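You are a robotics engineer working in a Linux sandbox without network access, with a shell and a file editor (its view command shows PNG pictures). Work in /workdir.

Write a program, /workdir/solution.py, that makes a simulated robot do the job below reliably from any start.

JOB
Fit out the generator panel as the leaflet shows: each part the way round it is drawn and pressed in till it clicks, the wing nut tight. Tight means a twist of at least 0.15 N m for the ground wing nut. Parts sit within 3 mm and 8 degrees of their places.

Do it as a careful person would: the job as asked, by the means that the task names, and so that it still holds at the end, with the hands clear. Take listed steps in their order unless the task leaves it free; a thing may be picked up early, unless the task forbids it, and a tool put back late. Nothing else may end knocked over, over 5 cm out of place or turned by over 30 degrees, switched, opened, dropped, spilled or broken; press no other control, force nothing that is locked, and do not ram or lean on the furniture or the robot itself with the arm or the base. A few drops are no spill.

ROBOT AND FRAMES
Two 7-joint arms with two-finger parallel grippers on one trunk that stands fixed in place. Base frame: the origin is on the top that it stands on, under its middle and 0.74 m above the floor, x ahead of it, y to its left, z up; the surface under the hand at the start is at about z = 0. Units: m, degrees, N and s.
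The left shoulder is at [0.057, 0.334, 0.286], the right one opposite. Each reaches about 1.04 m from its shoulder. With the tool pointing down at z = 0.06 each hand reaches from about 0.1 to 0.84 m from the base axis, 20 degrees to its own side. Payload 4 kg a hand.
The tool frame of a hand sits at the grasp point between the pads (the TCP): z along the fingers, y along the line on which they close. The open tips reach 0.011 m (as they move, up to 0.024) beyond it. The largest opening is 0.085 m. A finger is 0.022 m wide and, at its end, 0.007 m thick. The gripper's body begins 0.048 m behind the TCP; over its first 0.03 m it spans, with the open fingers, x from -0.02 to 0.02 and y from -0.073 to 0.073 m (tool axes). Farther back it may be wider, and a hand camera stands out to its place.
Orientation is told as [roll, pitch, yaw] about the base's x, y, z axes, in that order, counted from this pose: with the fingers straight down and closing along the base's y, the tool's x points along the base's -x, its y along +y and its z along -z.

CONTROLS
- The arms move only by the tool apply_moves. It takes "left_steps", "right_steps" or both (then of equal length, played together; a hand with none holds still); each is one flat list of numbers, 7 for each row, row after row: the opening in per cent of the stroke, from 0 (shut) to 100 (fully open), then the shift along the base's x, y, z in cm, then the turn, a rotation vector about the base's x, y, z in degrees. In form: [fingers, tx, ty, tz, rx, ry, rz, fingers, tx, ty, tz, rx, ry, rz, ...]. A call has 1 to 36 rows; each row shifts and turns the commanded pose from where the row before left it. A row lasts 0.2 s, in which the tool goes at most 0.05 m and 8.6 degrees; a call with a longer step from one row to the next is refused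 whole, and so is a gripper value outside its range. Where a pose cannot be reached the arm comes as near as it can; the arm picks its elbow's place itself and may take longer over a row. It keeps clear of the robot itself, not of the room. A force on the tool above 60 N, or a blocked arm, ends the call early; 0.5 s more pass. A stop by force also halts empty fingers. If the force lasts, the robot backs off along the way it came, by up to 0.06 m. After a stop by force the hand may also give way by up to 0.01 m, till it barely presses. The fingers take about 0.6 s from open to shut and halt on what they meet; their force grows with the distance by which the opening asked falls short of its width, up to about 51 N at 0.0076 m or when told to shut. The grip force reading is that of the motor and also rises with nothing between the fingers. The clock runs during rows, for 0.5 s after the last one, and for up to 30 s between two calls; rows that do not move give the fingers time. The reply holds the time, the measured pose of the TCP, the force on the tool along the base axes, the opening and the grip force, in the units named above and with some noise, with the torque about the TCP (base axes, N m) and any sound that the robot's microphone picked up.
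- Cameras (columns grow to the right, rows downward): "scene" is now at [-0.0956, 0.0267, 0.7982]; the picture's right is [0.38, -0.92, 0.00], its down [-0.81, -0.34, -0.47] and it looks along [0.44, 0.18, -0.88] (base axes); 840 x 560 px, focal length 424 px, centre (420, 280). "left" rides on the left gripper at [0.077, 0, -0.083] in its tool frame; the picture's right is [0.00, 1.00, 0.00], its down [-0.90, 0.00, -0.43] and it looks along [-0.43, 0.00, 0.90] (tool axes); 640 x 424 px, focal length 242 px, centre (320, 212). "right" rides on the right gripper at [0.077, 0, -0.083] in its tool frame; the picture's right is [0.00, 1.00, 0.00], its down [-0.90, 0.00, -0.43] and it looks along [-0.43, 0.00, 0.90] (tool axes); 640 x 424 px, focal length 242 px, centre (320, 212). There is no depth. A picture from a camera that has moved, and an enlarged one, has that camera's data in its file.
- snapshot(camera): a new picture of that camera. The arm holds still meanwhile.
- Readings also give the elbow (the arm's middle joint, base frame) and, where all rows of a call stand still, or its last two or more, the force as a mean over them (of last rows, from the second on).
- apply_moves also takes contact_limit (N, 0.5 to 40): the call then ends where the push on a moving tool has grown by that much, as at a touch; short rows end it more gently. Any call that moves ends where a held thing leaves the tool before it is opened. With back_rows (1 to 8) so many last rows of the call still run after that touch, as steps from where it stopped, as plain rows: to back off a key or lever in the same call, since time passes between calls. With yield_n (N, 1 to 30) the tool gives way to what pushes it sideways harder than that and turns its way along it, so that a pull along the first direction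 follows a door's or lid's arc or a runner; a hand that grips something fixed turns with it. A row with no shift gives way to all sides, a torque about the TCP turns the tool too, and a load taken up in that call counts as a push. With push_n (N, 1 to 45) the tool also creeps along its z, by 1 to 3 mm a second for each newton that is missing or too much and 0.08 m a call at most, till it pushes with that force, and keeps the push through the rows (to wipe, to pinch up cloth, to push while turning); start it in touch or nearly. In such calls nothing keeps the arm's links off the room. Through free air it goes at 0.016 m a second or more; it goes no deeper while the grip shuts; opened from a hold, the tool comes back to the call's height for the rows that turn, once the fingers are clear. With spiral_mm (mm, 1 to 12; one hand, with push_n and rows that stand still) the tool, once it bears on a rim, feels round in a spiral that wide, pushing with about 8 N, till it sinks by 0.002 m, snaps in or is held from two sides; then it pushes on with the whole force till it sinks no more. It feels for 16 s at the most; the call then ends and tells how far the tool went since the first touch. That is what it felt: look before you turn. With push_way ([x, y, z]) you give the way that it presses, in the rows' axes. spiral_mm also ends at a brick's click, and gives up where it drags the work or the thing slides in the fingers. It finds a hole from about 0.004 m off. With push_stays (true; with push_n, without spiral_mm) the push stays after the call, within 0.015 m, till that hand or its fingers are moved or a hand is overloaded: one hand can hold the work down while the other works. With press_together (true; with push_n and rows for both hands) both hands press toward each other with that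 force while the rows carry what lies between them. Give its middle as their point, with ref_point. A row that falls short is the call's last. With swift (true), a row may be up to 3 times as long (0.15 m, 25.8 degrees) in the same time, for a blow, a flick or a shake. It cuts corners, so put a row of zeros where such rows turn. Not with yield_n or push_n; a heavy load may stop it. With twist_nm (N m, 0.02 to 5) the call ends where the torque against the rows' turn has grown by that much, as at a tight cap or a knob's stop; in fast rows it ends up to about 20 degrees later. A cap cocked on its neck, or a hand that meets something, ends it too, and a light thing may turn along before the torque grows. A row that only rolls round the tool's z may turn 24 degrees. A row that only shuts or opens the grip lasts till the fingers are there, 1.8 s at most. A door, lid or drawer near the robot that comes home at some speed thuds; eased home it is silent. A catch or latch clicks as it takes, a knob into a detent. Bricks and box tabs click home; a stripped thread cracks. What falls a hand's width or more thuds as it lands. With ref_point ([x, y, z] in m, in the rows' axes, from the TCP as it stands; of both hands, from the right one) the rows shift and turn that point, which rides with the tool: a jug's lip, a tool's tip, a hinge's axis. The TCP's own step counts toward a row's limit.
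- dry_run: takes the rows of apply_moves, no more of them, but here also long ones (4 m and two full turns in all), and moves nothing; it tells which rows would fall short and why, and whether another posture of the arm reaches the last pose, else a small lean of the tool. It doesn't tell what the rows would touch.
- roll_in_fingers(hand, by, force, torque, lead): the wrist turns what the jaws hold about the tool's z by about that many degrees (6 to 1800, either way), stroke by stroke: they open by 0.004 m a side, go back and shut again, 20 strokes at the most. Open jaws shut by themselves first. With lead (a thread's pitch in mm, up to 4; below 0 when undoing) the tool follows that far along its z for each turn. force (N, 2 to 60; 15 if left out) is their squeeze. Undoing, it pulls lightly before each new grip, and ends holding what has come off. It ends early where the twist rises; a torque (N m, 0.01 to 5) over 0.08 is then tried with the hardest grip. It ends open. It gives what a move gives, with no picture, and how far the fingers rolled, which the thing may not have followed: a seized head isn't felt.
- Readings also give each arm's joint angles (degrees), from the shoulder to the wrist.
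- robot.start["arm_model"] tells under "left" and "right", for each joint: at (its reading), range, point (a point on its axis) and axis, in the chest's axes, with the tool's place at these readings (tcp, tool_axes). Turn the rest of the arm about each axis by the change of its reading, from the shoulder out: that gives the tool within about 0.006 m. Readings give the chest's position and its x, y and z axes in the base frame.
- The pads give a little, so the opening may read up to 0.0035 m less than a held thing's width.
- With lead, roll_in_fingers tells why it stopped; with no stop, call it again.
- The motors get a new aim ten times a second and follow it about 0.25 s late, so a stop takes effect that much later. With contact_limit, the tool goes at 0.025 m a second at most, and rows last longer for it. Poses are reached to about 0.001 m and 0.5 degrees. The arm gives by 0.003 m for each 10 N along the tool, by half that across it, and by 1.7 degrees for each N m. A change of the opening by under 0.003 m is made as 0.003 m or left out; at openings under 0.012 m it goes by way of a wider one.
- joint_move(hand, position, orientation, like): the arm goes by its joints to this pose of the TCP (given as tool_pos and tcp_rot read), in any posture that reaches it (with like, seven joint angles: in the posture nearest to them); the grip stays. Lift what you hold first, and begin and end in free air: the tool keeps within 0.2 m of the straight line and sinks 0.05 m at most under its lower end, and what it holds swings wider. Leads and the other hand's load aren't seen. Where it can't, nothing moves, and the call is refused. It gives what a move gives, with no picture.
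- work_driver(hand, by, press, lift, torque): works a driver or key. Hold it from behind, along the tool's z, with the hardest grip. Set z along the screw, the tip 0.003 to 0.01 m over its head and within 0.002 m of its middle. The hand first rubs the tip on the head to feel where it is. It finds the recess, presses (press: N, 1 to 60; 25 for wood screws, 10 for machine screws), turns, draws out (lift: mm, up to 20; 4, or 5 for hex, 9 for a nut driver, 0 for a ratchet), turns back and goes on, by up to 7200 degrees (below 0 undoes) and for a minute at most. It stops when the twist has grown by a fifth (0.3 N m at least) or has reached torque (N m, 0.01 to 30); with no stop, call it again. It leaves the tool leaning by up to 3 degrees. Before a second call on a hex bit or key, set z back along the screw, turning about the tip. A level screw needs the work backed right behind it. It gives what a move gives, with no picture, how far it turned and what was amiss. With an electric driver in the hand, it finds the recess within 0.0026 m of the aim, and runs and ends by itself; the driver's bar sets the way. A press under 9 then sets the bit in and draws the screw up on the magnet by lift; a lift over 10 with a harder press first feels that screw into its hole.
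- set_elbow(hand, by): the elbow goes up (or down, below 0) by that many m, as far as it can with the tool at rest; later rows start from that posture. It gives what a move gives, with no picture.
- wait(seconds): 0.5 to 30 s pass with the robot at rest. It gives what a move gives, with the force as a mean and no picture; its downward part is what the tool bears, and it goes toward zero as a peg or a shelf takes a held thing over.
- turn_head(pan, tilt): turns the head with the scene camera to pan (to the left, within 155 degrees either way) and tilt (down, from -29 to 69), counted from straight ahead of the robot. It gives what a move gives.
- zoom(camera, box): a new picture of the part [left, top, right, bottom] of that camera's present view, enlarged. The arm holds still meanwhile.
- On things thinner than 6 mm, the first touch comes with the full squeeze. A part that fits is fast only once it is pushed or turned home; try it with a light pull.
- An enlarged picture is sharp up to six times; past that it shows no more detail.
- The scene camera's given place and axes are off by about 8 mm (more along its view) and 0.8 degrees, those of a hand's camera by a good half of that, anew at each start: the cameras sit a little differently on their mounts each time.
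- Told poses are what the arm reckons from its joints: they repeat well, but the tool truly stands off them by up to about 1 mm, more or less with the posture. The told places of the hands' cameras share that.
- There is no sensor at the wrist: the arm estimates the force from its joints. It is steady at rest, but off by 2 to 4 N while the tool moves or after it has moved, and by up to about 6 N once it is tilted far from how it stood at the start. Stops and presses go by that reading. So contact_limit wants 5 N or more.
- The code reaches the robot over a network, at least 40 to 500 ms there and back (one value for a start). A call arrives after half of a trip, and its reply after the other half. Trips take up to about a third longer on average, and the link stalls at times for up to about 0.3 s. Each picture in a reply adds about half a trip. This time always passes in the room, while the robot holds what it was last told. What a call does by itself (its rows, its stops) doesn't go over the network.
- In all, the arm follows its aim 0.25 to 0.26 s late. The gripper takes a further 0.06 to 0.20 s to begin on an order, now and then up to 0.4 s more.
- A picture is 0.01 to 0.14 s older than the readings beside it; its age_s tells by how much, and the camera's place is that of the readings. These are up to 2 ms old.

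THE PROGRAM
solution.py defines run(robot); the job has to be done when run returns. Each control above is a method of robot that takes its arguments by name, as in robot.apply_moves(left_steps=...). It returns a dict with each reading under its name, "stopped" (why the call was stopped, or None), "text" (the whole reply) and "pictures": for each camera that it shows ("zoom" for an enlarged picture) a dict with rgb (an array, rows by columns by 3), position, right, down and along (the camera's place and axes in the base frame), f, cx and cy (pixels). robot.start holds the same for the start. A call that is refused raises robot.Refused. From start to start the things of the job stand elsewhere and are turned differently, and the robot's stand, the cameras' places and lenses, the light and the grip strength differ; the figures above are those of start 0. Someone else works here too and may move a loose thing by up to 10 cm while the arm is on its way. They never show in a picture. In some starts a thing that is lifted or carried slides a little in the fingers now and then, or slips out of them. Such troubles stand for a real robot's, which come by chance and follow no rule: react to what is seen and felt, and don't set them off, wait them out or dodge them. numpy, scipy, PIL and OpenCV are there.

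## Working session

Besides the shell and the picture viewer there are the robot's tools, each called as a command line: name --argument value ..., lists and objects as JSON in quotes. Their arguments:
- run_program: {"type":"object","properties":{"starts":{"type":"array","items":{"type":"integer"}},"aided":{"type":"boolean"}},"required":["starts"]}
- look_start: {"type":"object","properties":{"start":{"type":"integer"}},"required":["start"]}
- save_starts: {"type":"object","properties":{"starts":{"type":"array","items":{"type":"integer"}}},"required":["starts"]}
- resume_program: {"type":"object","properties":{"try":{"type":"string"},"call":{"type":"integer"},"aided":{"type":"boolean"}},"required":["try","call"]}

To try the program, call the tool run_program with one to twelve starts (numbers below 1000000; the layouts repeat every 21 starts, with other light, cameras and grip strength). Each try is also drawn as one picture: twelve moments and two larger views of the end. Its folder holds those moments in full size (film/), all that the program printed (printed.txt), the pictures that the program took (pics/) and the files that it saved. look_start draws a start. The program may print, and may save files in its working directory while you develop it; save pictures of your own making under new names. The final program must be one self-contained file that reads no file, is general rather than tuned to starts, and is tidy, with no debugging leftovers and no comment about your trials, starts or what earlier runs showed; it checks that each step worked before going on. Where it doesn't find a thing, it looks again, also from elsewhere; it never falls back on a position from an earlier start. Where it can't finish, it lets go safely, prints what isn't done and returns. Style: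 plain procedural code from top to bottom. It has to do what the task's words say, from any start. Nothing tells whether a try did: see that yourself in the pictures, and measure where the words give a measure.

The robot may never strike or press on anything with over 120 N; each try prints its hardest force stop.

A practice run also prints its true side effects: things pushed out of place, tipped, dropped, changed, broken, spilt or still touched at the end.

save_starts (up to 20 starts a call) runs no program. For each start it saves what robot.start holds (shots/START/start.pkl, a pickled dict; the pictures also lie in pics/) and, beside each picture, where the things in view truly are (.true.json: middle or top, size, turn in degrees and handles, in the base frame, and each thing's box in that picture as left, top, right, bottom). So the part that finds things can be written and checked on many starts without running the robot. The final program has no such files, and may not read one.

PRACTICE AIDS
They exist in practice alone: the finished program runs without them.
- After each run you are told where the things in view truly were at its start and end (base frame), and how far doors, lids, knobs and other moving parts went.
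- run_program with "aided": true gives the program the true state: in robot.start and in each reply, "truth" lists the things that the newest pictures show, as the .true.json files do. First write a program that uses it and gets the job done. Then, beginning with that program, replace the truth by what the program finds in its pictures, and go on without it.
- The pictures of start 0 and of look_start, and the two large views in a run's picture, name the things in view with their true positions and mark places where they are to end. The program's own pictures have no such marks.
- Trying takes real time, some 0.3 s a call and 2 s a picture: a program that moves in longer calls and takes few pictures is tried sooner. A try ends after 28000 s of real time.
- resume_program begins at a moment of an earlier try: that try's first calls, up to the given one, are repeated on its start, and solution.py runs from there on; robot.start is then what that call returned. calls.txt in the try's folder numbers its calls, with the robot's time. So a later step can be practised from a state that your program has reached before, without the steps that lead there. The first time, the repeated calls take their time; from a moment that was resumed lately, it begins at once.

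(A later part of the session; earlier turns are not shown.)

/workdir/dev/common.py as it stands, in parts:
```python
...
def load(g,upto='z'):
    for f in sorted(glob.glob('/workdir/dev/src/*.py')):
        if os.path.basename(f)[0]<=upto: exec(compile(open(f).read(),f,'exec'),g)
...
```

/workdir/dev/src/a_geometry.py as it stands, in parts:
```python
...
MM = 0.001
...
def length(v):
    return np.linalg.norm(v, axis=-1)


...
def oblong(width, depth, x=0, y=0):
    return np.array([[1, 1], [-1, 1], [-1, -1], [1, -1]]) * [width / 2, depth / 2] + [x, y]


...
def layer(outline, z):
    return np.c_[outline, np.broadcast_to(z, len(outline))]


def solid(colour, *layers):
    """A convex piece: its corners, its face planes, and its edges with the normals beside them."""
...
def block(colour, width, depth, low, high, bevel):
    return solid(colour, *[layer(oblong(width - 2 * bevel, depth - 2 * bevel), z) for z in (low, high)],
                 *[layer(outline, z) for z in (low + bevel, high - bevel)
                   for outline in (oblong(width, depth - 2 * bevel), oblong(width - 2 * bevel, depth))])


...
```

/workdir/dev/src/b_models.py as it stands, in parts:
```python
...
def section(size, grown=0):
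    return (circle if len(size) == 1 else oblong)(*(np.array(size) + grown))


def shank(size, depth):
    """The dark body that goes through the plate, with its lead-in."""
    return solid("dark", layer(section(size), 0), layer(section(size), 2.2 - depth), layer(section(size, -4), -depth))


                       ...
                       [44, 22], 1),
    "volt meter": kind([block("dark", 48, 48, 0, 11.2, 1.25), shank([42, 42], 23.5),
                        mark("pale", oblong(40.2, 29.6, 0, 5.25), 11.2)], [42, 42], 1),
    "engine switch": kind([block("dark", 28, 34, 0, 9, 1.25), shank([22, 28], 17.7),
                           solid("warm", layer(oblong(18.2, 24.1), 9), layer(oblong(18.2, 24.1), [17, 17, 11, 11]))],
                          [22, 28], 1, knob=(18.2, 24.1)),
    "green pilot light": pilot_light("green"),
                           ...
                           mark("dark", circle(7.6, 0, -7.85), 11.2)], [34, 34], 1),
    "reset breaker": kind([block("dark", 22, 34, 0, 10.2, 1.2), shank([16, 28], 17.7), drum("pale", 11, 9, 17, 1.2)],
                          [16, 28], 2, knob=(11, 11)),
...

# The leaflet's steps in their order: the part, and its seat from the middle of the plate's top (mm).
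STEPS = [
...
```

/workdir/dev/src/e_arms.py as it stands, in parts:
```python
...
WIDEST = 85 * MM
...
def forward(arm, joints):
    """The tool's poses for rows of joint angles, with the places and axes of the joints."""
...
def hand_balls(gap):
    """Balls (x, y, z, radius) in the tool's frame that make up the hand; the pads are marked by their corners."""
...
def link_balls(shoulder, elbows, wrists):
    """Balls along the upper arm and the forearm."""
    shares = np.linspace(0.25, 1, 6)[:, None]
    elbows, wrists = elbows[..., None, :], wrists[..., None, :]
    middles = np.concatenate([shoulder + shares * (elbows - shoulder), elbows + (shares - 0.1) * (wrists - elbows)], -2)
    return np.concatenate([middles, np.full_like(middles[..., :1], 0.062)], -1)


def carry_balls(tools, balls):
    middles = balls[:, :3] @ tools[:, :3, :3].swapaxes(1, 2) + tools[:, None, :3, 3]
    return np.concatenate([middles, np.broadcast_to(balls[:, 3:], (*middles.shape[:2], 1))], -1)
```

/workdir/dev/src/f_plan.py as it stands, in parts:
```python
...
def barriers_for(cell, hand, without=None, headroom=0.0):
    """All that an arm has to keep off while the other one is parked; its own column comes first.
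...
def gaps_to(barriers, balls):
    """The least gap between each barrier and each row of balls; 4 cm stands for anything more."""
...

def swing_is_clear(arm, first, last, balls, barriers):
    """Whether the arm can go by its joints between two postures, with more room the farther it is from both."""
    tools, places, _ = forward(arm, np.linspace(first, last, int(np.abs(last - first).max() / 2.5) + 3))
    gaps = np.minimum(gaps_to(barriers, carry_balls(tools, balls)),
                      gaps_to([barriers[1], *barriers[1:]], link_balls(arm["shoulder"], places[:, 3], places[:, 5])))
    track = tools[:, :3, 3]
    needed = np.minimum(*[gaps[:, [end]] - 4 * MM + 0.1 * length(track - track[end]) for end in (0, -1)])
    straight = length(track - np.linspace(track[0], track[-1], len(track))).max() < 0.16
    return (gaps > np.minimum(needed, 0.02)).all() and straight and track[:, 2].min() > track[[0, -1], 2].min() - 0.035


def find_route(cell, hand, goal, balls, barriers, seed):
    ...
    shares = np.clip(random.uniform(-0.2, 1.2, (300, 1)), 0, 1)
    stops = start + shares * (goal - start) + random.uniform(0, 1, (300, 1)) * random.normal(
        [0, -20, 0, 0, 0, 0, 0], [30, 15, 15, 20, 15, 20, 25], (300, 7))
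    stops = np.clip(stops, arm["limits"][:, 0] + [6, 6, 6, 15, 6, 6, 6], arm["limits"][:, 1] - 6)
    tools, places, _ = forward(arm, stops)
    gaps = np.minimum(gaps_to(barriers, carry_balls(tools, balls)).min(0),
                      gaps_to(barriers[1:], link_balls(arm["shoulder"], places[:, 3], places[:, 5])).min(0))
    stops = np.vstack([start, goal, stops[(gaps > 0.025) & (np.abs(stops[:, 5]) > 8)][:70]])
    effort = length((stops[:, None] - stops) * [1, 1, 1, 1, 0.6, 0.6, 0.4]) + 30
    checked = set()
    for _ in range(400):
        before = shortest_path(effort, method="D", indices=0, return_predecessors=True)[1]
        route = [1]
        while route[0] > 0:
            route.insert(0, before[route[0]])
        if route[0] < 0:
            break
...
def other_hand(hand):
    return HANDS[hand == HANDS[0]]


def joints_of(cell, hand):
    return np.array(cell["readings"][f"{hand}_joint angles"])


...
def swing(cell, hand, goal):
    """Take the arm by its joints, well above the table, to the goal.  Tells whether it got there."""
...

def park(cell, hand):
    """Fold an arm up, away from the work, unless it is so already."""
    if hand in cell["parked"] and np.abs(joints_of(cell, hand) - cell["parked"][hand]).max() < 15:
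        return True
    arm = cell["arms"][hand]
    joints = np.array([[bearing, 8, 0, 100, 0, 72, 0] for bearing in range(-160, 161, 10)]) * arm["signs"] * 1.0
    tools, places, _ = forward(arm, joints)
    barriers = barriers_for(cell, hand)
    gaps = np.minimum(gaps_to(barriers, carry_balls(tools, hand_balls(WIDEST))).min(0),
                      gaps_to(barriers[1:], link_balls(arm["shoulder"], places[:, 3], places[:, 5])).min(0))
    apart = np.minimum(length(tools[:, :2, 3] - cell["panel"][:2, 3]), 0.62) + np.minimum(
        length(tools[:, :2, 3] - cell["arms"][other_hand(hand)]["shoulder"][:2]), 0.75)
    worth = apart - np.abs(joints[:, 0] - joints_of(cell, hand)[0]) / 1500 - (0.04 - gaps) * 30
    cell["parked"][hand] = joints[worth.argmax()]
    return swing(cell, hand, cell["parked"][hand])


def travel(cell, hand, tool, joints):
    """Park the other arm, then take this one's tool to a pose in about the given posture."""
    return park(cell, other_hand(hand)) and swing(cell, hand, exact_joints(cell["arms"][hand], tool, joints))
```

```bash
cd /workdir; cat dev/exp4.py; ls runs; tail -60 runs/010*/printed.txt | cut -c1-230; python3 -c "
import pickle;s=pickle.load(open('shots/0/start.pkl','rb'));print(s['arm_model']['left']['range'],s['arm_model']['right']['range'])"
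```

```text
def run(robot):
    upd(robot.start)
    h='left';GRIP[h]=0
    R=toolR(90)
    line(robot,h,pan(.153,.0365,0.1),R)
    show(h,line(robot,h,pan(.153,.0365,0.06),step=0.002,contact_limit=6),'down')
    show(h,rel(robot,h,[[0,0,0,0,0,0,0]]*3,push_n=8,spiral_mm=3),'spiral')
    zoomat(robot,h,pose(h)[0]-[0,0,0.025],0.02,'nut')
    print(S[h+'_joint angles'])
    for k in range(3):
        show(h,rel(robot,h,[[0,0,0,0,0,0,-15]]*4,push_n=5,twist_nm=0.2),'turn')
    print(S[h+'_joint angles'])
    zoomat(robot,h,pose(h)[0]-[0,0,0.025],0.02,'nut')
    for k in range(4):
        show(h,line(robot,h,grip=55,hold=1),'open')
        show(h,rel(robot,h,[[55,0,0,0,0,0,22.5]]*8),'back')
        show(h,line(robot,h,grip=0,hold=1),'shut')
        show(h,rel(robot,h,[[0,0,0,0,0,0,-22.5]]*8,push_n=5,twist_nm=0.2),'turn')
        zoomat(robot,h,pose(h)[0]-[0,0,0.025],0.02,'nut')
    r=upd(robot.roll_in_fingers(hand=h,by=720,lead=1.0,torque=0.25));show(h,r,'roll');print(r['text'])
    zoomat(robot,h,pose(h)[0]-[0,0,0.025],0.02,'nut')
002_start1
004_start8
005_start8
006_start8
007_start0
008_start0
009_start0
010_start0
011_start0
012_start0
012_start1
down t 70.7 p [153.8371  36.1686  88.    ] [0.0, 0.2, 89.8] F [1.0, 1.3, -0.6] T [-0.33, -0.04, 0.2] gap 0.0168 50.7 stopped in row 10 (left hand): the force on the tool changed by as much as was asked; the commanded pose now lies
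spiral t 78.8 p [154.0373  36.0689  87.7   ] [-0.4, -0.3, 90.0] F [0.6, 1.3, -0.5] T [-0.28, -0.07, 0.21] gap 0.0168 50.8 stopped in row 3 (left hand): it sank and bears again, or is held from two sides; the commanded pose is now 
[30.1, 27.7, -14.9, 120.4, 13.5, 33.3, 35.3]
turn t 81.1 p [153.7375  35.9684  87.5   ] [-0.4, -0.4, 30.1] F [-0.6, 1.9, 7.1] T [0.12, 0.22, 0.03] gap 0.0168 50.5 None {}
turn t 84.0 p [153.4371  36.1679  87.2   ] [-0.2, -0.4, -29.9] F [-2.0, 2.0, 4.2] T [-0.09, -0.14, 0.07] gap 0.0168 50.7 None {}
turn t 86.9 p [153.4368  36.3679  87.    ] [-0.3, -0.3, -89.9] F [0.4, 1.8, 5.0] T [-0.01, 0.16, 0.18] gap 0.0168 50.7 None {}
[-1.8, 45.6, -64.5, 119.3, 54.1, 52.0, 175.7]
open t 88.8 p [153.4368  36.3679  86.9   ] [-0.3, -0.3, -89.9] F [1.0, 0.2, -0.6] T [-0.03, 0.13, 0.15] gap 0.0473 0.1 None {}
back t 91.5 p [154.3371  36.1694  84.7   ] [-0.2, -0.2, 90.1] F [-1.3, 1.4, -1.6] T [-0.02, -0.09, 0.09] gap 0.0473 0.1 None {}
shut t 92.9 p [154.2371  36.1692  84.4   ] [-0.2, -0.3, 90.0] F [-1.6, 1.1, -1.5] T [0.04, -0.1, 0.08] gap 0.0168 51.3 None {}
turn t 98.2 p [153.5368  36.368   83.7   ] [-0.1, -0.1, -90.1] F [-1.6, 2.4, 3.1] T [0.06, -0.11, 0.1] gap 0.0168 50.6 None {}
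open t 100.1 p [153.4368  36.3679  83.6   ] [-0.1, -0.1, -90.0] F [-0.4, 0.7, -1.9] T [0.04, -0.18, 0.06] gap 0.0465 0.1 None {}
back t 102.8 p [154.7369  36.2701  82.2   ] [-0.2, -0.1, 90.3] F [-0.9, 1.7, -1.1] T [-0.29, -0.11, -0.01] gap 0.0465 0.0 None {}
shut t 104.2 p [154.1375  35.9691  81.5   ] [-0.2, -0.1, 89.8] F [0.3, -0.7, -0.4] T [0.06, -0.11, 0.14] gap 0.0168 50.6 None {}
turn t 109.5 p [153.6366  36.4682  80.8   ] [-0.3, -0.1, -90.1] F [-0.5, 2.2, 3.9] T [0.07, -0.06, 0.08] gap 0.0168 50.2 None {}
open t 111.4 p [153.6366  36.4682  80.8   ] [-0.2, -0.1, -90.1] F [0.6, 1.5, -1.6] T [-0.02, 0.05, 0.04] gap 0.0465 0.1 None {}
back t 114.2 p [154.3362  36.6694  79.3   ] [-0.3, 0.1, 90.0] F [-0.4, 1.4, -0.4] T [-0.03, 0.06, -0.03] gap 0.0465 0.1 None {}
shut t 115.8 p [154.2371  36.1692  79.    ] [-0.2, 0.0, 89.8] F [-2.0, 1.1, -0.6] T [0.04, 0.08, -0.05] gap 0.0168 51.1 None {}
turn t 120.6 p [153.9375  35.9687  78.7   ] [-0.3, 0.0, 25.1] F [-0.4, 0.7, -0.7] T [0.09, 0.02, 0.1] gap 0.0168 50.6 stopped in row 4 (left hand): the torque grew by the amount asked; the commanded pose is now the measured one {}
open t 121.9 p [154.0375  35.9689  78.6   ] [-0.3, 0.0, 25.1] F [0.3, 0.9, -0.9] T [0.08, 0.01, 0.1] gap 0.0473 0.0 None {}
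back t 124.9 p [154.3378  35.7694  78.4   ] [-0.1, 0.0, -154.6] F [-0.2, 1.0, -1.8] T [-0.07, -0.03, 0.01] gap 0.0473 0.1 None {}
shut t 126.2 p [154.3361  36.7694  78.3   ] [-0.3, 0.0, -154.8] F [0.7, 0.0, -1.7] T [-0.16, -0.07, 0.06] gap 0.0168 51.2 None {}
turn t 131.5 p [153.8378  35.7686  78.    ] [-0.3, -0.1, 24.8] F [-1.9, 2.5, 4.9] T [-0.14, -0.1, 0.15] gap 0.0168 50.4 None {}
roll t 189.5 p [153.5373  36.068   77.8   ] [-0.7, 0.1, 24.9] F [-1.4, 2.0, -2.0] T [-0.18, -0.19, 0.02] gap 0.0252 0.0 None {'fingers rolled': 720.0, 'strokes': 6}
clock: 189.5
left_tool_pos: [0.3302, 0.0955, 0.0778]
left_tcp_rot: [-0.7, 0.1, 24.9]
left_contact_force: [-1.4, 2.0, -2.0]
left_mean force: [-1.48, 1.94, -2.01]
left_wrist_torque: [-0.18, -0.19, 0.02]
left_finger_gap: 0.0252
left_finger_force: 0.0
left_joint angles: [13.5, 33.6, -37.2, 120.9, 34.4, 35.6, 80.3]
left_elbow: [0.2849, 0.2831, 0.638]
right_tool_pos: [0.3501, -0.3, 0.3002]
right_tcp_rot: [0.2, 0.0, -0.2]
right_contact_force: [0.8, -0.3, 1.3]
right_mean force: [0.84, -0.27, 1.18]
right_wrist_torque: [0.14, 0.06, 0.15]
right_finger_gap: 0.0851
right_finger_force: 0.1
right_joint angles: [96.6, -17.5, 74.1, 110.6, 17.3, 74.9, 152.0]
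right_elbow: [0.084, -0.4489, 0.689]
chest position: [-0.0001, -0.0, 0.2858]
chest axes: [[1.0, 0.0, 0.0], [0.0, 1.0, 0.0], [0.0, 0.0, 1.0]]
head pan, tilt: [22.5, 61.6]
fingers rolled: 720.0
strokes: 6
[[-175.0, 175.0], [-126.0, 126.0], [-175.0, 175.0], [2.0, 145.0], [-175.0, 175.0], [-117.0, 117.0], [-175.0, 175.0]] [[-175.0, 175.0], [-126.0, 126.0], [-175.0, 175.0], [2.0, 145.0], [-175.0, 175.0], [-117.0, 117.0], [-175.0, 175.0]]
```

```bash
cd /workdir; cat dev/exp3.py dev/exp5.py; head -50 runs/011*/printed.txt | cut -c1-260
```

```text
PO=np.array([0.2944,0.2491,0]);PR=rot([0,0,1],-90.1)
def pan(x,y,z): return PO+PR@np.array([x,y,z])
def tip(g): return float(np.interp(g,[0,.0206,.0427,.064,.085],[.024,.0243,.0222,.0183,.0111]))
def show(h,r,tag=''):
    ex={k:v for k,v in r.items() if not k.startswith(('left_','right_','chest','head','text','truth','pictures','clock','stopped','left joints','right joints'))}
    p,R=pose(h)
    print(tag,'t',S['clock'],'p',(PR.T@(p-PO))*1000,S[h+'_tcp_rot'],'F',S[h+'_contact_force'],'T',S[h+'_wrist_torque'],'gap',S[h+'_finger_gap'],S[h+'_finger_force'],r['stopped'],ex)
def run(robot):
    upd(robot.start)
    T={t['name']:t for t in robot.start['truth']}
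    h='left'
    jmove(robot,'right',np.array([0.35,-0.3,0.3]),toolR(0))
    R=toolR(0)
    jmove(robot,h,pan(0.12,0,0.11),R); line(robot,h,grip=0,hold=3)
    for x,y,z in ((0.12,0,0.08),(0.148,0.036,0.1)):
        line(robot,h,pan(x,y,0.11),R);line(robot,h,pan(x,y,z),R)
        show(h,line(robot,h,pan(x,y,0.06),step=0.001,contact_limit=5),'touch')
        show(h,upd(robot.wait(seconds=0.6)))
        line(robot,h,pan(x,y,0.11),R)
    c=np.array(T['ground collar']['centre'])
    line(robot,h,[c[0],c[1],0.11],R,grip=40);line(robot,h,[c[0],c[1],0.0255],R)
    show(h,line(robot,h,grip=0,hold=2),'grip')
    line(robot,h,[c[0],c[1],0.11],R)
    line(robot,h,pan(.148,.036,0.105),R);zoomat(robot,h,pose(h)[0]-[0,0,0.03],0.02,'collar')
    show(h,line(robot,h,pan(.148,.036,0.06),step=0.002,contact_limit=6),'down')
    zoomat(robot,h,pose(h)[0]-[0,0,0.025],0.02,'collar')
    show(h,rel(robot,h,[[0,0,0,0,0,0,0]]*3,push_n=8,spiral_mm=4),'spiral')
    show(h,line(robot,h,grip=40,hold=3),'open')
    line(robot,h,pan(.148,.036,0.12),R);zoomat(robot,h,pan(.148,.036,0.055),0.02,'collar')
    t=T['ground wing nut'];c=np.array(t['centre']);R=toolR(t['yaw'])
    jmove(robot,h,np.array([c[0],c[1],0.12]),R);line(robot,h,[c[0],c[1],0.027],R)
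    show(h,line(robot,h,grip=0,hold=2),'grip')
    line(robot,h,[c[0],c[1],0.11],R)
    R=toolR(90)
    jmove(robot,h,pan(.148,.036,0.12),R);line(robot,h,pan(.148,.036,0.105),R);zoomat(robot,h,pose(h)[0]-[0,0,0.03],0.02,'nut')
    show(h,line(robot,h,pan(.148,.036,0.06),step=0.002,contact_limit=6),'down')
    zoomat(robot,h,pose(h)[0]-[0,0,0.025],0.02,'nut')
    print(S[h+'_joint angles'])
    for k in range(6):
        show(h,rel(robot,h,[[0,0,0,0,0,0,-10]]*3,push_n=5,twist_nm=0.2),'turn')
    zoomat(robot,h,pose(h)[0]-[0,0,0.025],0.02,'nut')
def run(robot):
    upd(robot.start)
    h='left';GRIP[h]=0
    z=0.0845
    for k in range(9):
        line(robot,h,grip=55,hold=1)
        yaw=S[h+'_tcp_rot'][2]
        rel(robot,h,[[55,0,0,0,0,0,22.5]]*8)
        line(robot,h,pan(.154,.036,z));line(robot,h,pan(.154,.036,z))
        show(h,line(robot,h,grip=0,hold=1),'shut')
        r=rel(robot,h,[[0,0,0,-0.0078,0,0,-22.5]]*8,twist_nm=0.3);show(h,r,'turn')
        z-=0.000625
        if r['stopped']: break
    zoomat(robot,h,pose(h)[0]-[0,0,0.025],0.02,'nut')
    for k in range(8):
        r=rel(robot,h,[[0,0,0,0,0,0,-2]]*1+[[0]*7]*2);show(h,r,'more')
        print([S[h+'_wrist_torque'][2] for _ in range(4) if upd(robot.wait(seconds=0.5))])
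        if S[h+'_wrist_torque'][2]>0.6: break
    zoomat(robot,h,pose(h)[0]-[0,0,0.025],0.02,'nut')
    line(robot,h,grip=55,hold=1);line(robot,h,pose(h)[0]+[0,0,0.05])
    # square outlet at 0.22,0.541 yaw -132
    for name,c,yaw,H,hx,hy,g in (('sq',(0.22,0.541),-132,0.033,-.155,-.036,65),('green',(0.368,0.572),0,0.025,.042,.036,45),('hour',(0.323,0.628),-46,0.031,-.02,.036,50)):
        R=toolR(yaw);z=H-0.007+tip(g*0.00085-0.015)
        jmove(robot,h,np.array([*c,0.13]),R);line(robot,h,[*c,z+0.03],R,grip=g);line(robot,h,[*c,z],R)
        show(h,line(robot,h,grip=0,hold=2),'grip')
        line(robot,h,[*c,0.13],R)
        R=toolR(-90.1)
        jmove(robot,h,pan(hx,hy,0.13),R);line(robot,h,pan(hx,hy,z+0.05),R);line(robot,h,pan(hx,hy,z+0.05),R)
        zoomat(robot,h,pose(h)[0]-[0,0,0.035],0.035,name)
        show(h,line(robot,h,pan(hx,hy,z),step=0.002,contact_limit=6),'down')
        for k in range(14):
            r=rel(robot,h,[[0,0,0,-0.1,0,0,0]]+[[0]*7]*2);show(h,r,'push')
            if S[h+'_contact_force'][2]>38: break
        zoomat(robot,h,pose(h)[0]-[0,0,0.035],0.035,name)
        rel(robot,h,[[0,0,0,0.8,0,0,0]]);show(h,line(robot,h,grip=g,hold=2),'open')
        line(robot,h,pan(hx,hy,0.13))
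        zoomat(robot,h,pan(hx,hy,0.05),0.035,name)
shut t 127.9 p [153.9362  36.6687  85.    ] [0.0, 0.0, -154.8] F [0.8, -0.9, -1.2] T [-0.26, -0.03, -0.11] gap 0.0168 51.5 None {}
turn t 131.0 p [153.7378  35.7684  84.    ] [-0.3, 0.1, 24.6] F [-4.4, -0.6, -1.0] T [-0.08, -0.1, 0.09] gap 0.0168 50.9 None {}
shut t 138.2 p [154.6378  35.7699  83.8   ] [-0.2, -0.2, -155.0] F [-0.4, 0.6, -1.7] T [-0.11, -0.08, 0.1] gap 0.0168 51.0 None {}
turn t 140.9 p [153.3362  36.6677  83.3   ] [-0.3, -0.1, 25.1] F [0.6, 4.1, -0.9] T [-0.13, -0.02, 0.1] gap 0.0168 51.1 None {}
shut t 147.8 p [154.6373  36.0699  82.9   ] [-0.3, 0.0, -155.0] F [2.1, -0.5, -1.3] T [-0.11, -0.02, -0.1] gap 0.0168 51.3 None {}
turn t 152.0 p [153.4366  36.4679  82.4   ] [-0.5, -0.2, 25.0] F [2.3, 2.0, -2.2] T [0.05, 0.03, 0.02] gap 0.0168 51.0 None {}
shut t 159.1 p [154.4378  35.7696  83.1   ] [-0.2, -0.1, -155.0] F [1.2, -2.6, -1.5] T [0.06, -0.12, 0.12] gap 0.0168 50.7 None {}
turn t 161.7 p [153.4366  36.4679  82.2   ] [-0.5, 0.0, 24.9] F [-1.7, 1.5, -1.3] T [-0.17, -0.29, 0.13] gap 0.0168 50.8 None {}
shut t 168.5 p [154.7387  35.2701  82.    ] [-0.1, -0.1, -155.2] F [0.5, 0.7, -2.1] T [-0.13, -0.05, 0.14] gap 0.0168 50.3 None {}
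turn t 171.2 p [153.0361  36.7672  81.1   ] [-0.5, -0.5, 24.8] F [-0.5, 3.6, -2.2] T [0.07, -0.28, 0.02] gap 0.0168 51.4 None {}
shut t 178.2 p [153.9359  36.8687  81.4   ] [-0.1, 0.0, -155.0] F [0.5, -0.5, -1.5] T [-0.1, -0.12, -0.07] gap 0.0168 51.2 None {}
turn t 181.9 p [153.738   35.6684  80.8   ] [-0.4, 0.2, 24.5] F [-3.1, -1.7, -0.9] T [0.29, 0.02, 0.02] gap 0.0168 50.6 None {}
shut t 189.4 p [154.6387  35.2699  80.9   ] [-0.2, -0.1, -155.0] F [0.7, -1.1, -1.9] T [-0.02, -0.07, 0.1] gap 0.0168 50.8 None {}
turn t 192.0 p [153.0357  36.9672  80.2   ] [-0.6, -0.2, 24.6] F [1.7, 3.8, -1.2] T [-0.09, -0.26, 0.08] gap 0.0168 50.5 None {}
shut t 199.1 p [154.9382  35.5705  79.5   ] [-0.3, 0.0, -155.1] F [1.4, -0.3, -2.2] T [-0.05, 0.17, 0.06] gap 0.0168 50.7 None {}
turn t 201.7 p [153.2361  36.7675  78.8   ] [-0.5, -0.3, 25.1] F [-0.6, 3.5, 0.1] T [-0.17, -0.1, 0.03] gap 0.0168 50.7 None {}
shut t 208.8 p [154.1368  36.3691  78.8   ] [-0.1, -0.2, -155.0] F [-0.3, 0.0, -2.1] T [0.0, -0.08, -0.06] gap 0.0168 50.8 None {}
turn t 212.2 p [153.6371  36.1682  78.5   ] [-0.1, 0.2, 67.6] F [0.6, 0.3, -1.7] T [0.0, 0.16, -0.31] gap 0.0157 50.5 stopped in row 8 (left hand): the torque grew by the amount asked; the commanded pose is now the measured one {}
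more t 213.5 p [153.5371  36.168   78.5   ] [-0.2, 0.1, 66.7] F [0.2, 1.1, -0.4] T [0.08, 0.11, 0.0] gap 0.0157 50.6 None {}
[0.07, -0.01, -0.01, -0.02]
more t 219.0 p [153.5371  36.168   78.5   ] [-0.2, 0.0, 64.9] F [-0.5, 0.9, -1.4] T [0.08, -0.18, 0.14] gap 0.0157 50.6 None {}
[0.17, -0.1, 0.13, 0.07]
more t 224.4 p [153.5371  36.168   78.5   ] [-0.2, 0.0, 63.0] F [-0.9, 0.8, -1.2] T [-0.07, -0.09, 0.13] gap 0.0157 50.7 None {}
[0.08, 0.01, 0.09, 0.08]
more t 229.9 p [153.2368  36.3675  78.5   ] [-0.2, 0.0, 61.3] F [-0.8, 1.0, -1.6] T [-0.11, -0.23, 0.29] gap 0.0157 51.0 None {}
[0.23, 0.07, 0.23, 0.04]
more t 235.4 p [153.2368  36.3675  78.5   ] [-0.1, 0.0, 59.3] F [-0.4, 0.3, -1.8] T [0.0, -0.1, 0.26] gap 0.0161 50.3 None {}
[0.15, 0.18, 0.08, 0.22]
more t 240.8 p [153.2368  36.3675  78.5   ] [-0.3, 0.2, 57.1] F [-0.7, 0.9, -1.6] T [0.08, -0.24, 0.29] gap 0.0161 50.7 None {}
[0.34, 0.22, 0.21, 0.12]
more t 246.3 p [153.2368  36.3675  78.5   ] [-0.2, 0.3, 55.3] F [-1.3, 0.1, -0.5] T [0.13, -0.12, 0.55] gap 0.0161 50.9 None {}
[0.24, 0.27, 0.39, 0.32]
more t 251.8 p [153.2368  36.3675  78.5   ] [-0.3, 0.0, 53.3] F [-1.6, 0.7, 0.6] T [0.16, -0.19, 0.61] gap 0.0161 50.8 None {}
[0.44, 0.27, 0.32, 0.47]
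jm left dt 4.8 err [ 0.  -0.3  0.6] dq [ 4.  0.  5. -1. -2.  0.  2.] None
grip t 266.6 p [-291.869   -75.3095   49.3   ] [-0.2, -0.1, -131.9] F [-0.3, 0.7, -1.9] T [0.02, -0.05, 0.16] gap 0.0399 51.0 None {}
jm left dt 4.6 err [-0.2706  0.1374  0.2   ] dq [ 3.  1.  4. -1. -0. -0.  2.] None
down t 276.9 p [-155.8378  -35.772    83.7   ] [0.0, 0.3, -89.9] F [0.2, 1.9, -4.1] T [0.17, -0.02, 0.15] gap 0.0399 50.5 stopped in row 10 (left hand): the force on the tool changed by as much as was asked; the commanded pose now lies on the row's line, as fa
push t 278.1 p [-156.0369  -36.2724   82.9   ] [0.0, 0.2, -89.8] F [0.3, 0.5, -3.1] T [0.18, 0.08, 0.28] gap 0.0399 50.9 None {}
push t 279.2 p [-155.7382  -35.5719   81.8   ] [0.0, 0.4, -89.9] F [-0.6, 3.1, -1.9] T [0.13, 0.08, 0.18] gap 0.0399 50.7 None {}
push t 280.4 p [-156.038   -35.6724   81.    ] [-0.2, 0.0, -90.0] F [-1.8, 1.7, -2.1] T [0.12, -0.22, 0.16] gap 0.0399 51.1 None {}
push t 281.6 p [-156.1375  -35.9726   80.    ] [-0.3, 0.1, -90.0] F [-2.3, 3.5, -2.4] T [0.11, -0.31, 0.05] gap 0.0399 50.5 None {}
push t 282.8 p [-156.138   -35.6726   79.6   ] [-0.3, 0.2, -90.0] F [-2.5, 5.1, -0.6] T [0.05, -0.36, 0.02] gap 0.0399 50.7 None {}
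push t 283.9 p [-156.4375  -35.9731   78.    ] [-0.3, 0.0, -90.0] F [-1.1, 2.1, -2.5] T [0.1, -0.24, 0.12] gap 0.0399 50.8 None {}
push t 285.1 p [-156.1373  -36.0726   77.2   ] [-0.3, 0.1, -90.0] F [-2.2, 4.3, -1.0] T [0.05, -0.22, 0.06] gap 0.0399 51.0 None {}
push t 286.3 p [-156.138   -35.6726   76.4   ] [-0.3, 0.2, -90.0] F [-1.4, 4.6, 0.0] T [0.05, -0.19, 0.09] gap 0.0399 50.5 None {}
push t 287.4 p [-156.238   -35.6727   75.4   ] [-0.3, 0.0, -90.0] F [-0.8, 2.8, -1.0] T [0.01, -0.11, 0.11] gap 0.0399 50.6 None {}
push t 288.6 p [-156.438   -35.6731   74.6   ] [-0.3, 0.2, -90.1] F [-1.6, 5.0, 0.2] T [0.01, -0.14, 0.13] gap 0.0399 51.1 None {}
push t 289.8 p [-156.338   -35.6729   73.5   ] [-0.3, 0.2, -90.1] F [-1.6, 4.3, -0.6] T [0.0, -0.02, 0.01] gap 0.0399 50.6 None {}
push t 291.0 p [-156.3382  -35.5729   72.9   ] [-0.3, 0.2, -90.1] F [-2.2, 4.1, -1.1] T [-0.02, -0.09, 0.04] gap 0.0399 50.9 None {}
```

```bash
cd /workdir; python3 - <<'E'
def sub(p,*pairs):
    s=open(p).read()
    for a,b in zip(pairs[::2],pairs[1::2]):
        assert s.count(a)==1,(p,a,s.count(a))
        s=s.replace(a,b)
    open(p,'w').write(s)
sub('dev/src/b_models.py',
'''    return solid("dark", layer(section(size), 0), layer(section(size), 2.2 - depth), layer(section(size, -4), -depth))''',
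'''    lead = 2.2 if len(size) == 1 else 3
    return solid("dark", layer(section(size), 1), layer(section(size), lead - depth), layer(section(size, -3), -depth))''',
'shank([42, 42], 23.5)','shank([42, 42], 23.8)',
'shank([22, 28], 17.7)','shank([22, 28], 18)',
'solid("warm", layer(oblong(18.2, 24.1), 9), layer(oblong(18.2, 24.1), [17, 17, 11, 11]))','solid("warm", layer(oblong(18, 24), 9), layer(oblong(18, 24), [17, 17, 11, 11]))',
'knob=(18.2, 24.1)','knob=(18, 24)',
'block("dark", 22, 34, 0, 10.2, 1.2), shank([16, 28], 17.7)','block("dark", 22, 34, 0, 11, 1.3), shank([16, 28], 18)',
'''# The leaflet's steps''','''NUT = "ground wing nut"

# The leaflet's steps''')
s=open('dev/src/f_plan.py').read()
a=s.index('def park(');b=s.index('def travel(')
s=s[:a]+'''def park(cell, hand):
    """Fold an arm up, away from the work, unless it is so already."""
    if hand in cell["parked"]:
        if np.abs(joints_of(cell, hand) - cell["parked"][hand]).max() < 15 or swing(cell, hand, cell["parked"][hand]):
            return True
    arm = cell["arms"][hand]
    joints = folded(arm, range(-160, 161, 10))
    tools = forward(arm, joints)[0]
    apart = np.minimum(length(tools[:, :2, 3] - cell["panel"][:2, 3]), 0.62) + np.minimum(
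        length(tools[:, :2, 3] - cell["arms"][other_hand(hand)]["shoulder"][:2]), 0.8)
    room = arm_gaps(arm, joints, hand_balls(WIDEST), barriers_for(cell, hand)).min(0)
    worth = apart - np.abs(joints[:, 0] - joints_of(cell, hand)[0]) / 1500 + 30 * room
    for choice in joints[np.argsort(-worth)[:12:3]]:
        if swing(cell, hand, choice):
            cell["parked"][hand] = choice
            return True
    return False


'''+s[b:]
a=s.index('def swing_is_clear(');b=s.index('    effort = length(')
s=s[:a]+'''def arm_gaps(arm, joints, balls, barriers):
    """The least gap between each barrier and the hand or the links, for rows of joint angles."""
    tools, places, _ = forward(arm, joints)
    return np.minimum(gaps_to(barriers, carry_balls(tools, balls)),
                      gaps_to([barriers[1], *barriers[1:]], link_balls(arm["shoulder"], places[:, 3], places[:, 5])))


def swing_is_clear(arm, first, last, balls, barriers):
    """Whether the arm can go by its joints between two postures, with more room the farther it is from both."""
    joints = np.linspace(first, last, int(np.abs(last - first).max() / 2.5) + 3)
    track = forward(arm, joints)[0][:, :3, 3]
    if length(track - np.linspace(track[0], track[-1], len(track))).max() > 0.16 \\
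            or track[:, 2].min() < track[[0, -1], 2].min() - 0.035:
        return False
    gaps = arm_gaps(arm, joints, balls, barriers)
    needed = np.minimum(*[gaps[:, [end]] - 4 * MM + 0.1 * length(track - track[end]) for end in (0, -1)])
    return (gaps > np.minimum(needed, 0.02)).all()


def folded(arm, bearings):
    """Postures with the hand drawn up high, close to the shoulder."""
    return np.array([[bearing, 0, 0, 80, 0, 100, 0] for bearing in bearings], float) * arm["signs"]


def find_route(cell, hand, goal, balls, barriers, seed):
    """Postures by which the arm gets to the goal's joints, or None: the shortest way through a random road map."""
    arm, start = cell["arms"][hand], joints_of(cell, hand)
    random = np.random.default_rng(seed)
    shares = np.clip(random.uniform(-0.2, 1.2, (300, 1)), 0, 1)
    stops = start + shares * (goal - start) + random.uniform(0, 1, (300, 1)) * random.normal(
        [0, -20, 0, 0, 0, 0, 0], [30, 15, 15, 20, 15, 20, 25], (300, 7))
    stops = np.vstack([folded(arm, range(-160, 161, 40)), stops])
    stops = np.clip(stops, arm["limits"][:, 0] + [6, 6, 6, 15, 6, 6, 6], arm["limits"][:, 1] - 6)
    free = (arm_gaps(arm, stops, balls, barriers).min(0) > 0.025) & (np.abs(stops[:, 5]) > 8)
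    stops = np.vstack([start, goal, stops[free][:70]])
'''+s[b:]
open('dev/src/f_plan.py','w').write(s)
E
cd dev; python3 fake.py 5 19 2>&1 | tail -20
```

```text
5 True 0.46000000000000063 1.6
   left [ 26.   6.   0. 119.  -0.  55. -71.] [0.33 0.2  0.22] [   0.    0. -135.] 10 3.0
   left [ 13.   6.   0. 118.  -0.  55.  77.] [0.36 0.26 0.22] [ 0.  0. 90.] 16 0.3
   left [ 24.  26. -22.  99.  24.  73. 125.] [0.39 0.16 0.21] [20.  0. -0.] 18 0.3
   right [  9.   4. -79. 121.  52.  38.  56.] [0.22 0.07 0.3 ] [ 31. -27.  -8.] 30 0.3
   right [ 63.  43.   0.  60.  -0.  77. -18.] [0.33 0.2  0.22] [   0.    0. -135.] 34 0.3
   right [  65.   51.   -0.   44.   -0.   85. -110.] [0.33 0.25 0.22] [ -0.   0. 135.] 38 0.3
   [True, True] {'right': np.float64(20.0), 'left': np.float64(-140.0)} 43
19 True 0.47000000000000064 1.6
   left [38. 25.  0. 92. -0. 63. 52.] [0.42 0.05 0.22] [-0. -0. 90.] 10 0.3
   left [ 44.  24.   0.  93.  -0.  63. -44.] [0.38 0.01 0.22] [  0.   0. 180.] 14 0.3
   left [  26.   35.    0.   78.  -20.   74. -109.] [0.46 0.02 0.21] [-14. -14. -88.] 17 0.3
   right [109.  19.  56. 107.   2.  51. -57.] [0.31 0.01 0.25] [  -0.   20. -180.] 27 0.3
   right [ 81.  17.  30. 113.  12.  41.  29.] [ 0.36 -0.02  0.21] [ 20.   0. -90.] 31 0.3
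   right [  65.   35.   32.   78.  -19.   71. -122.] [0.42 0.05 0.22] [-0. -0. 90.] 37 0.3
   [True, True] {'right': np.float64(20.0), 'left': np.float64(-60.0)} 43
```

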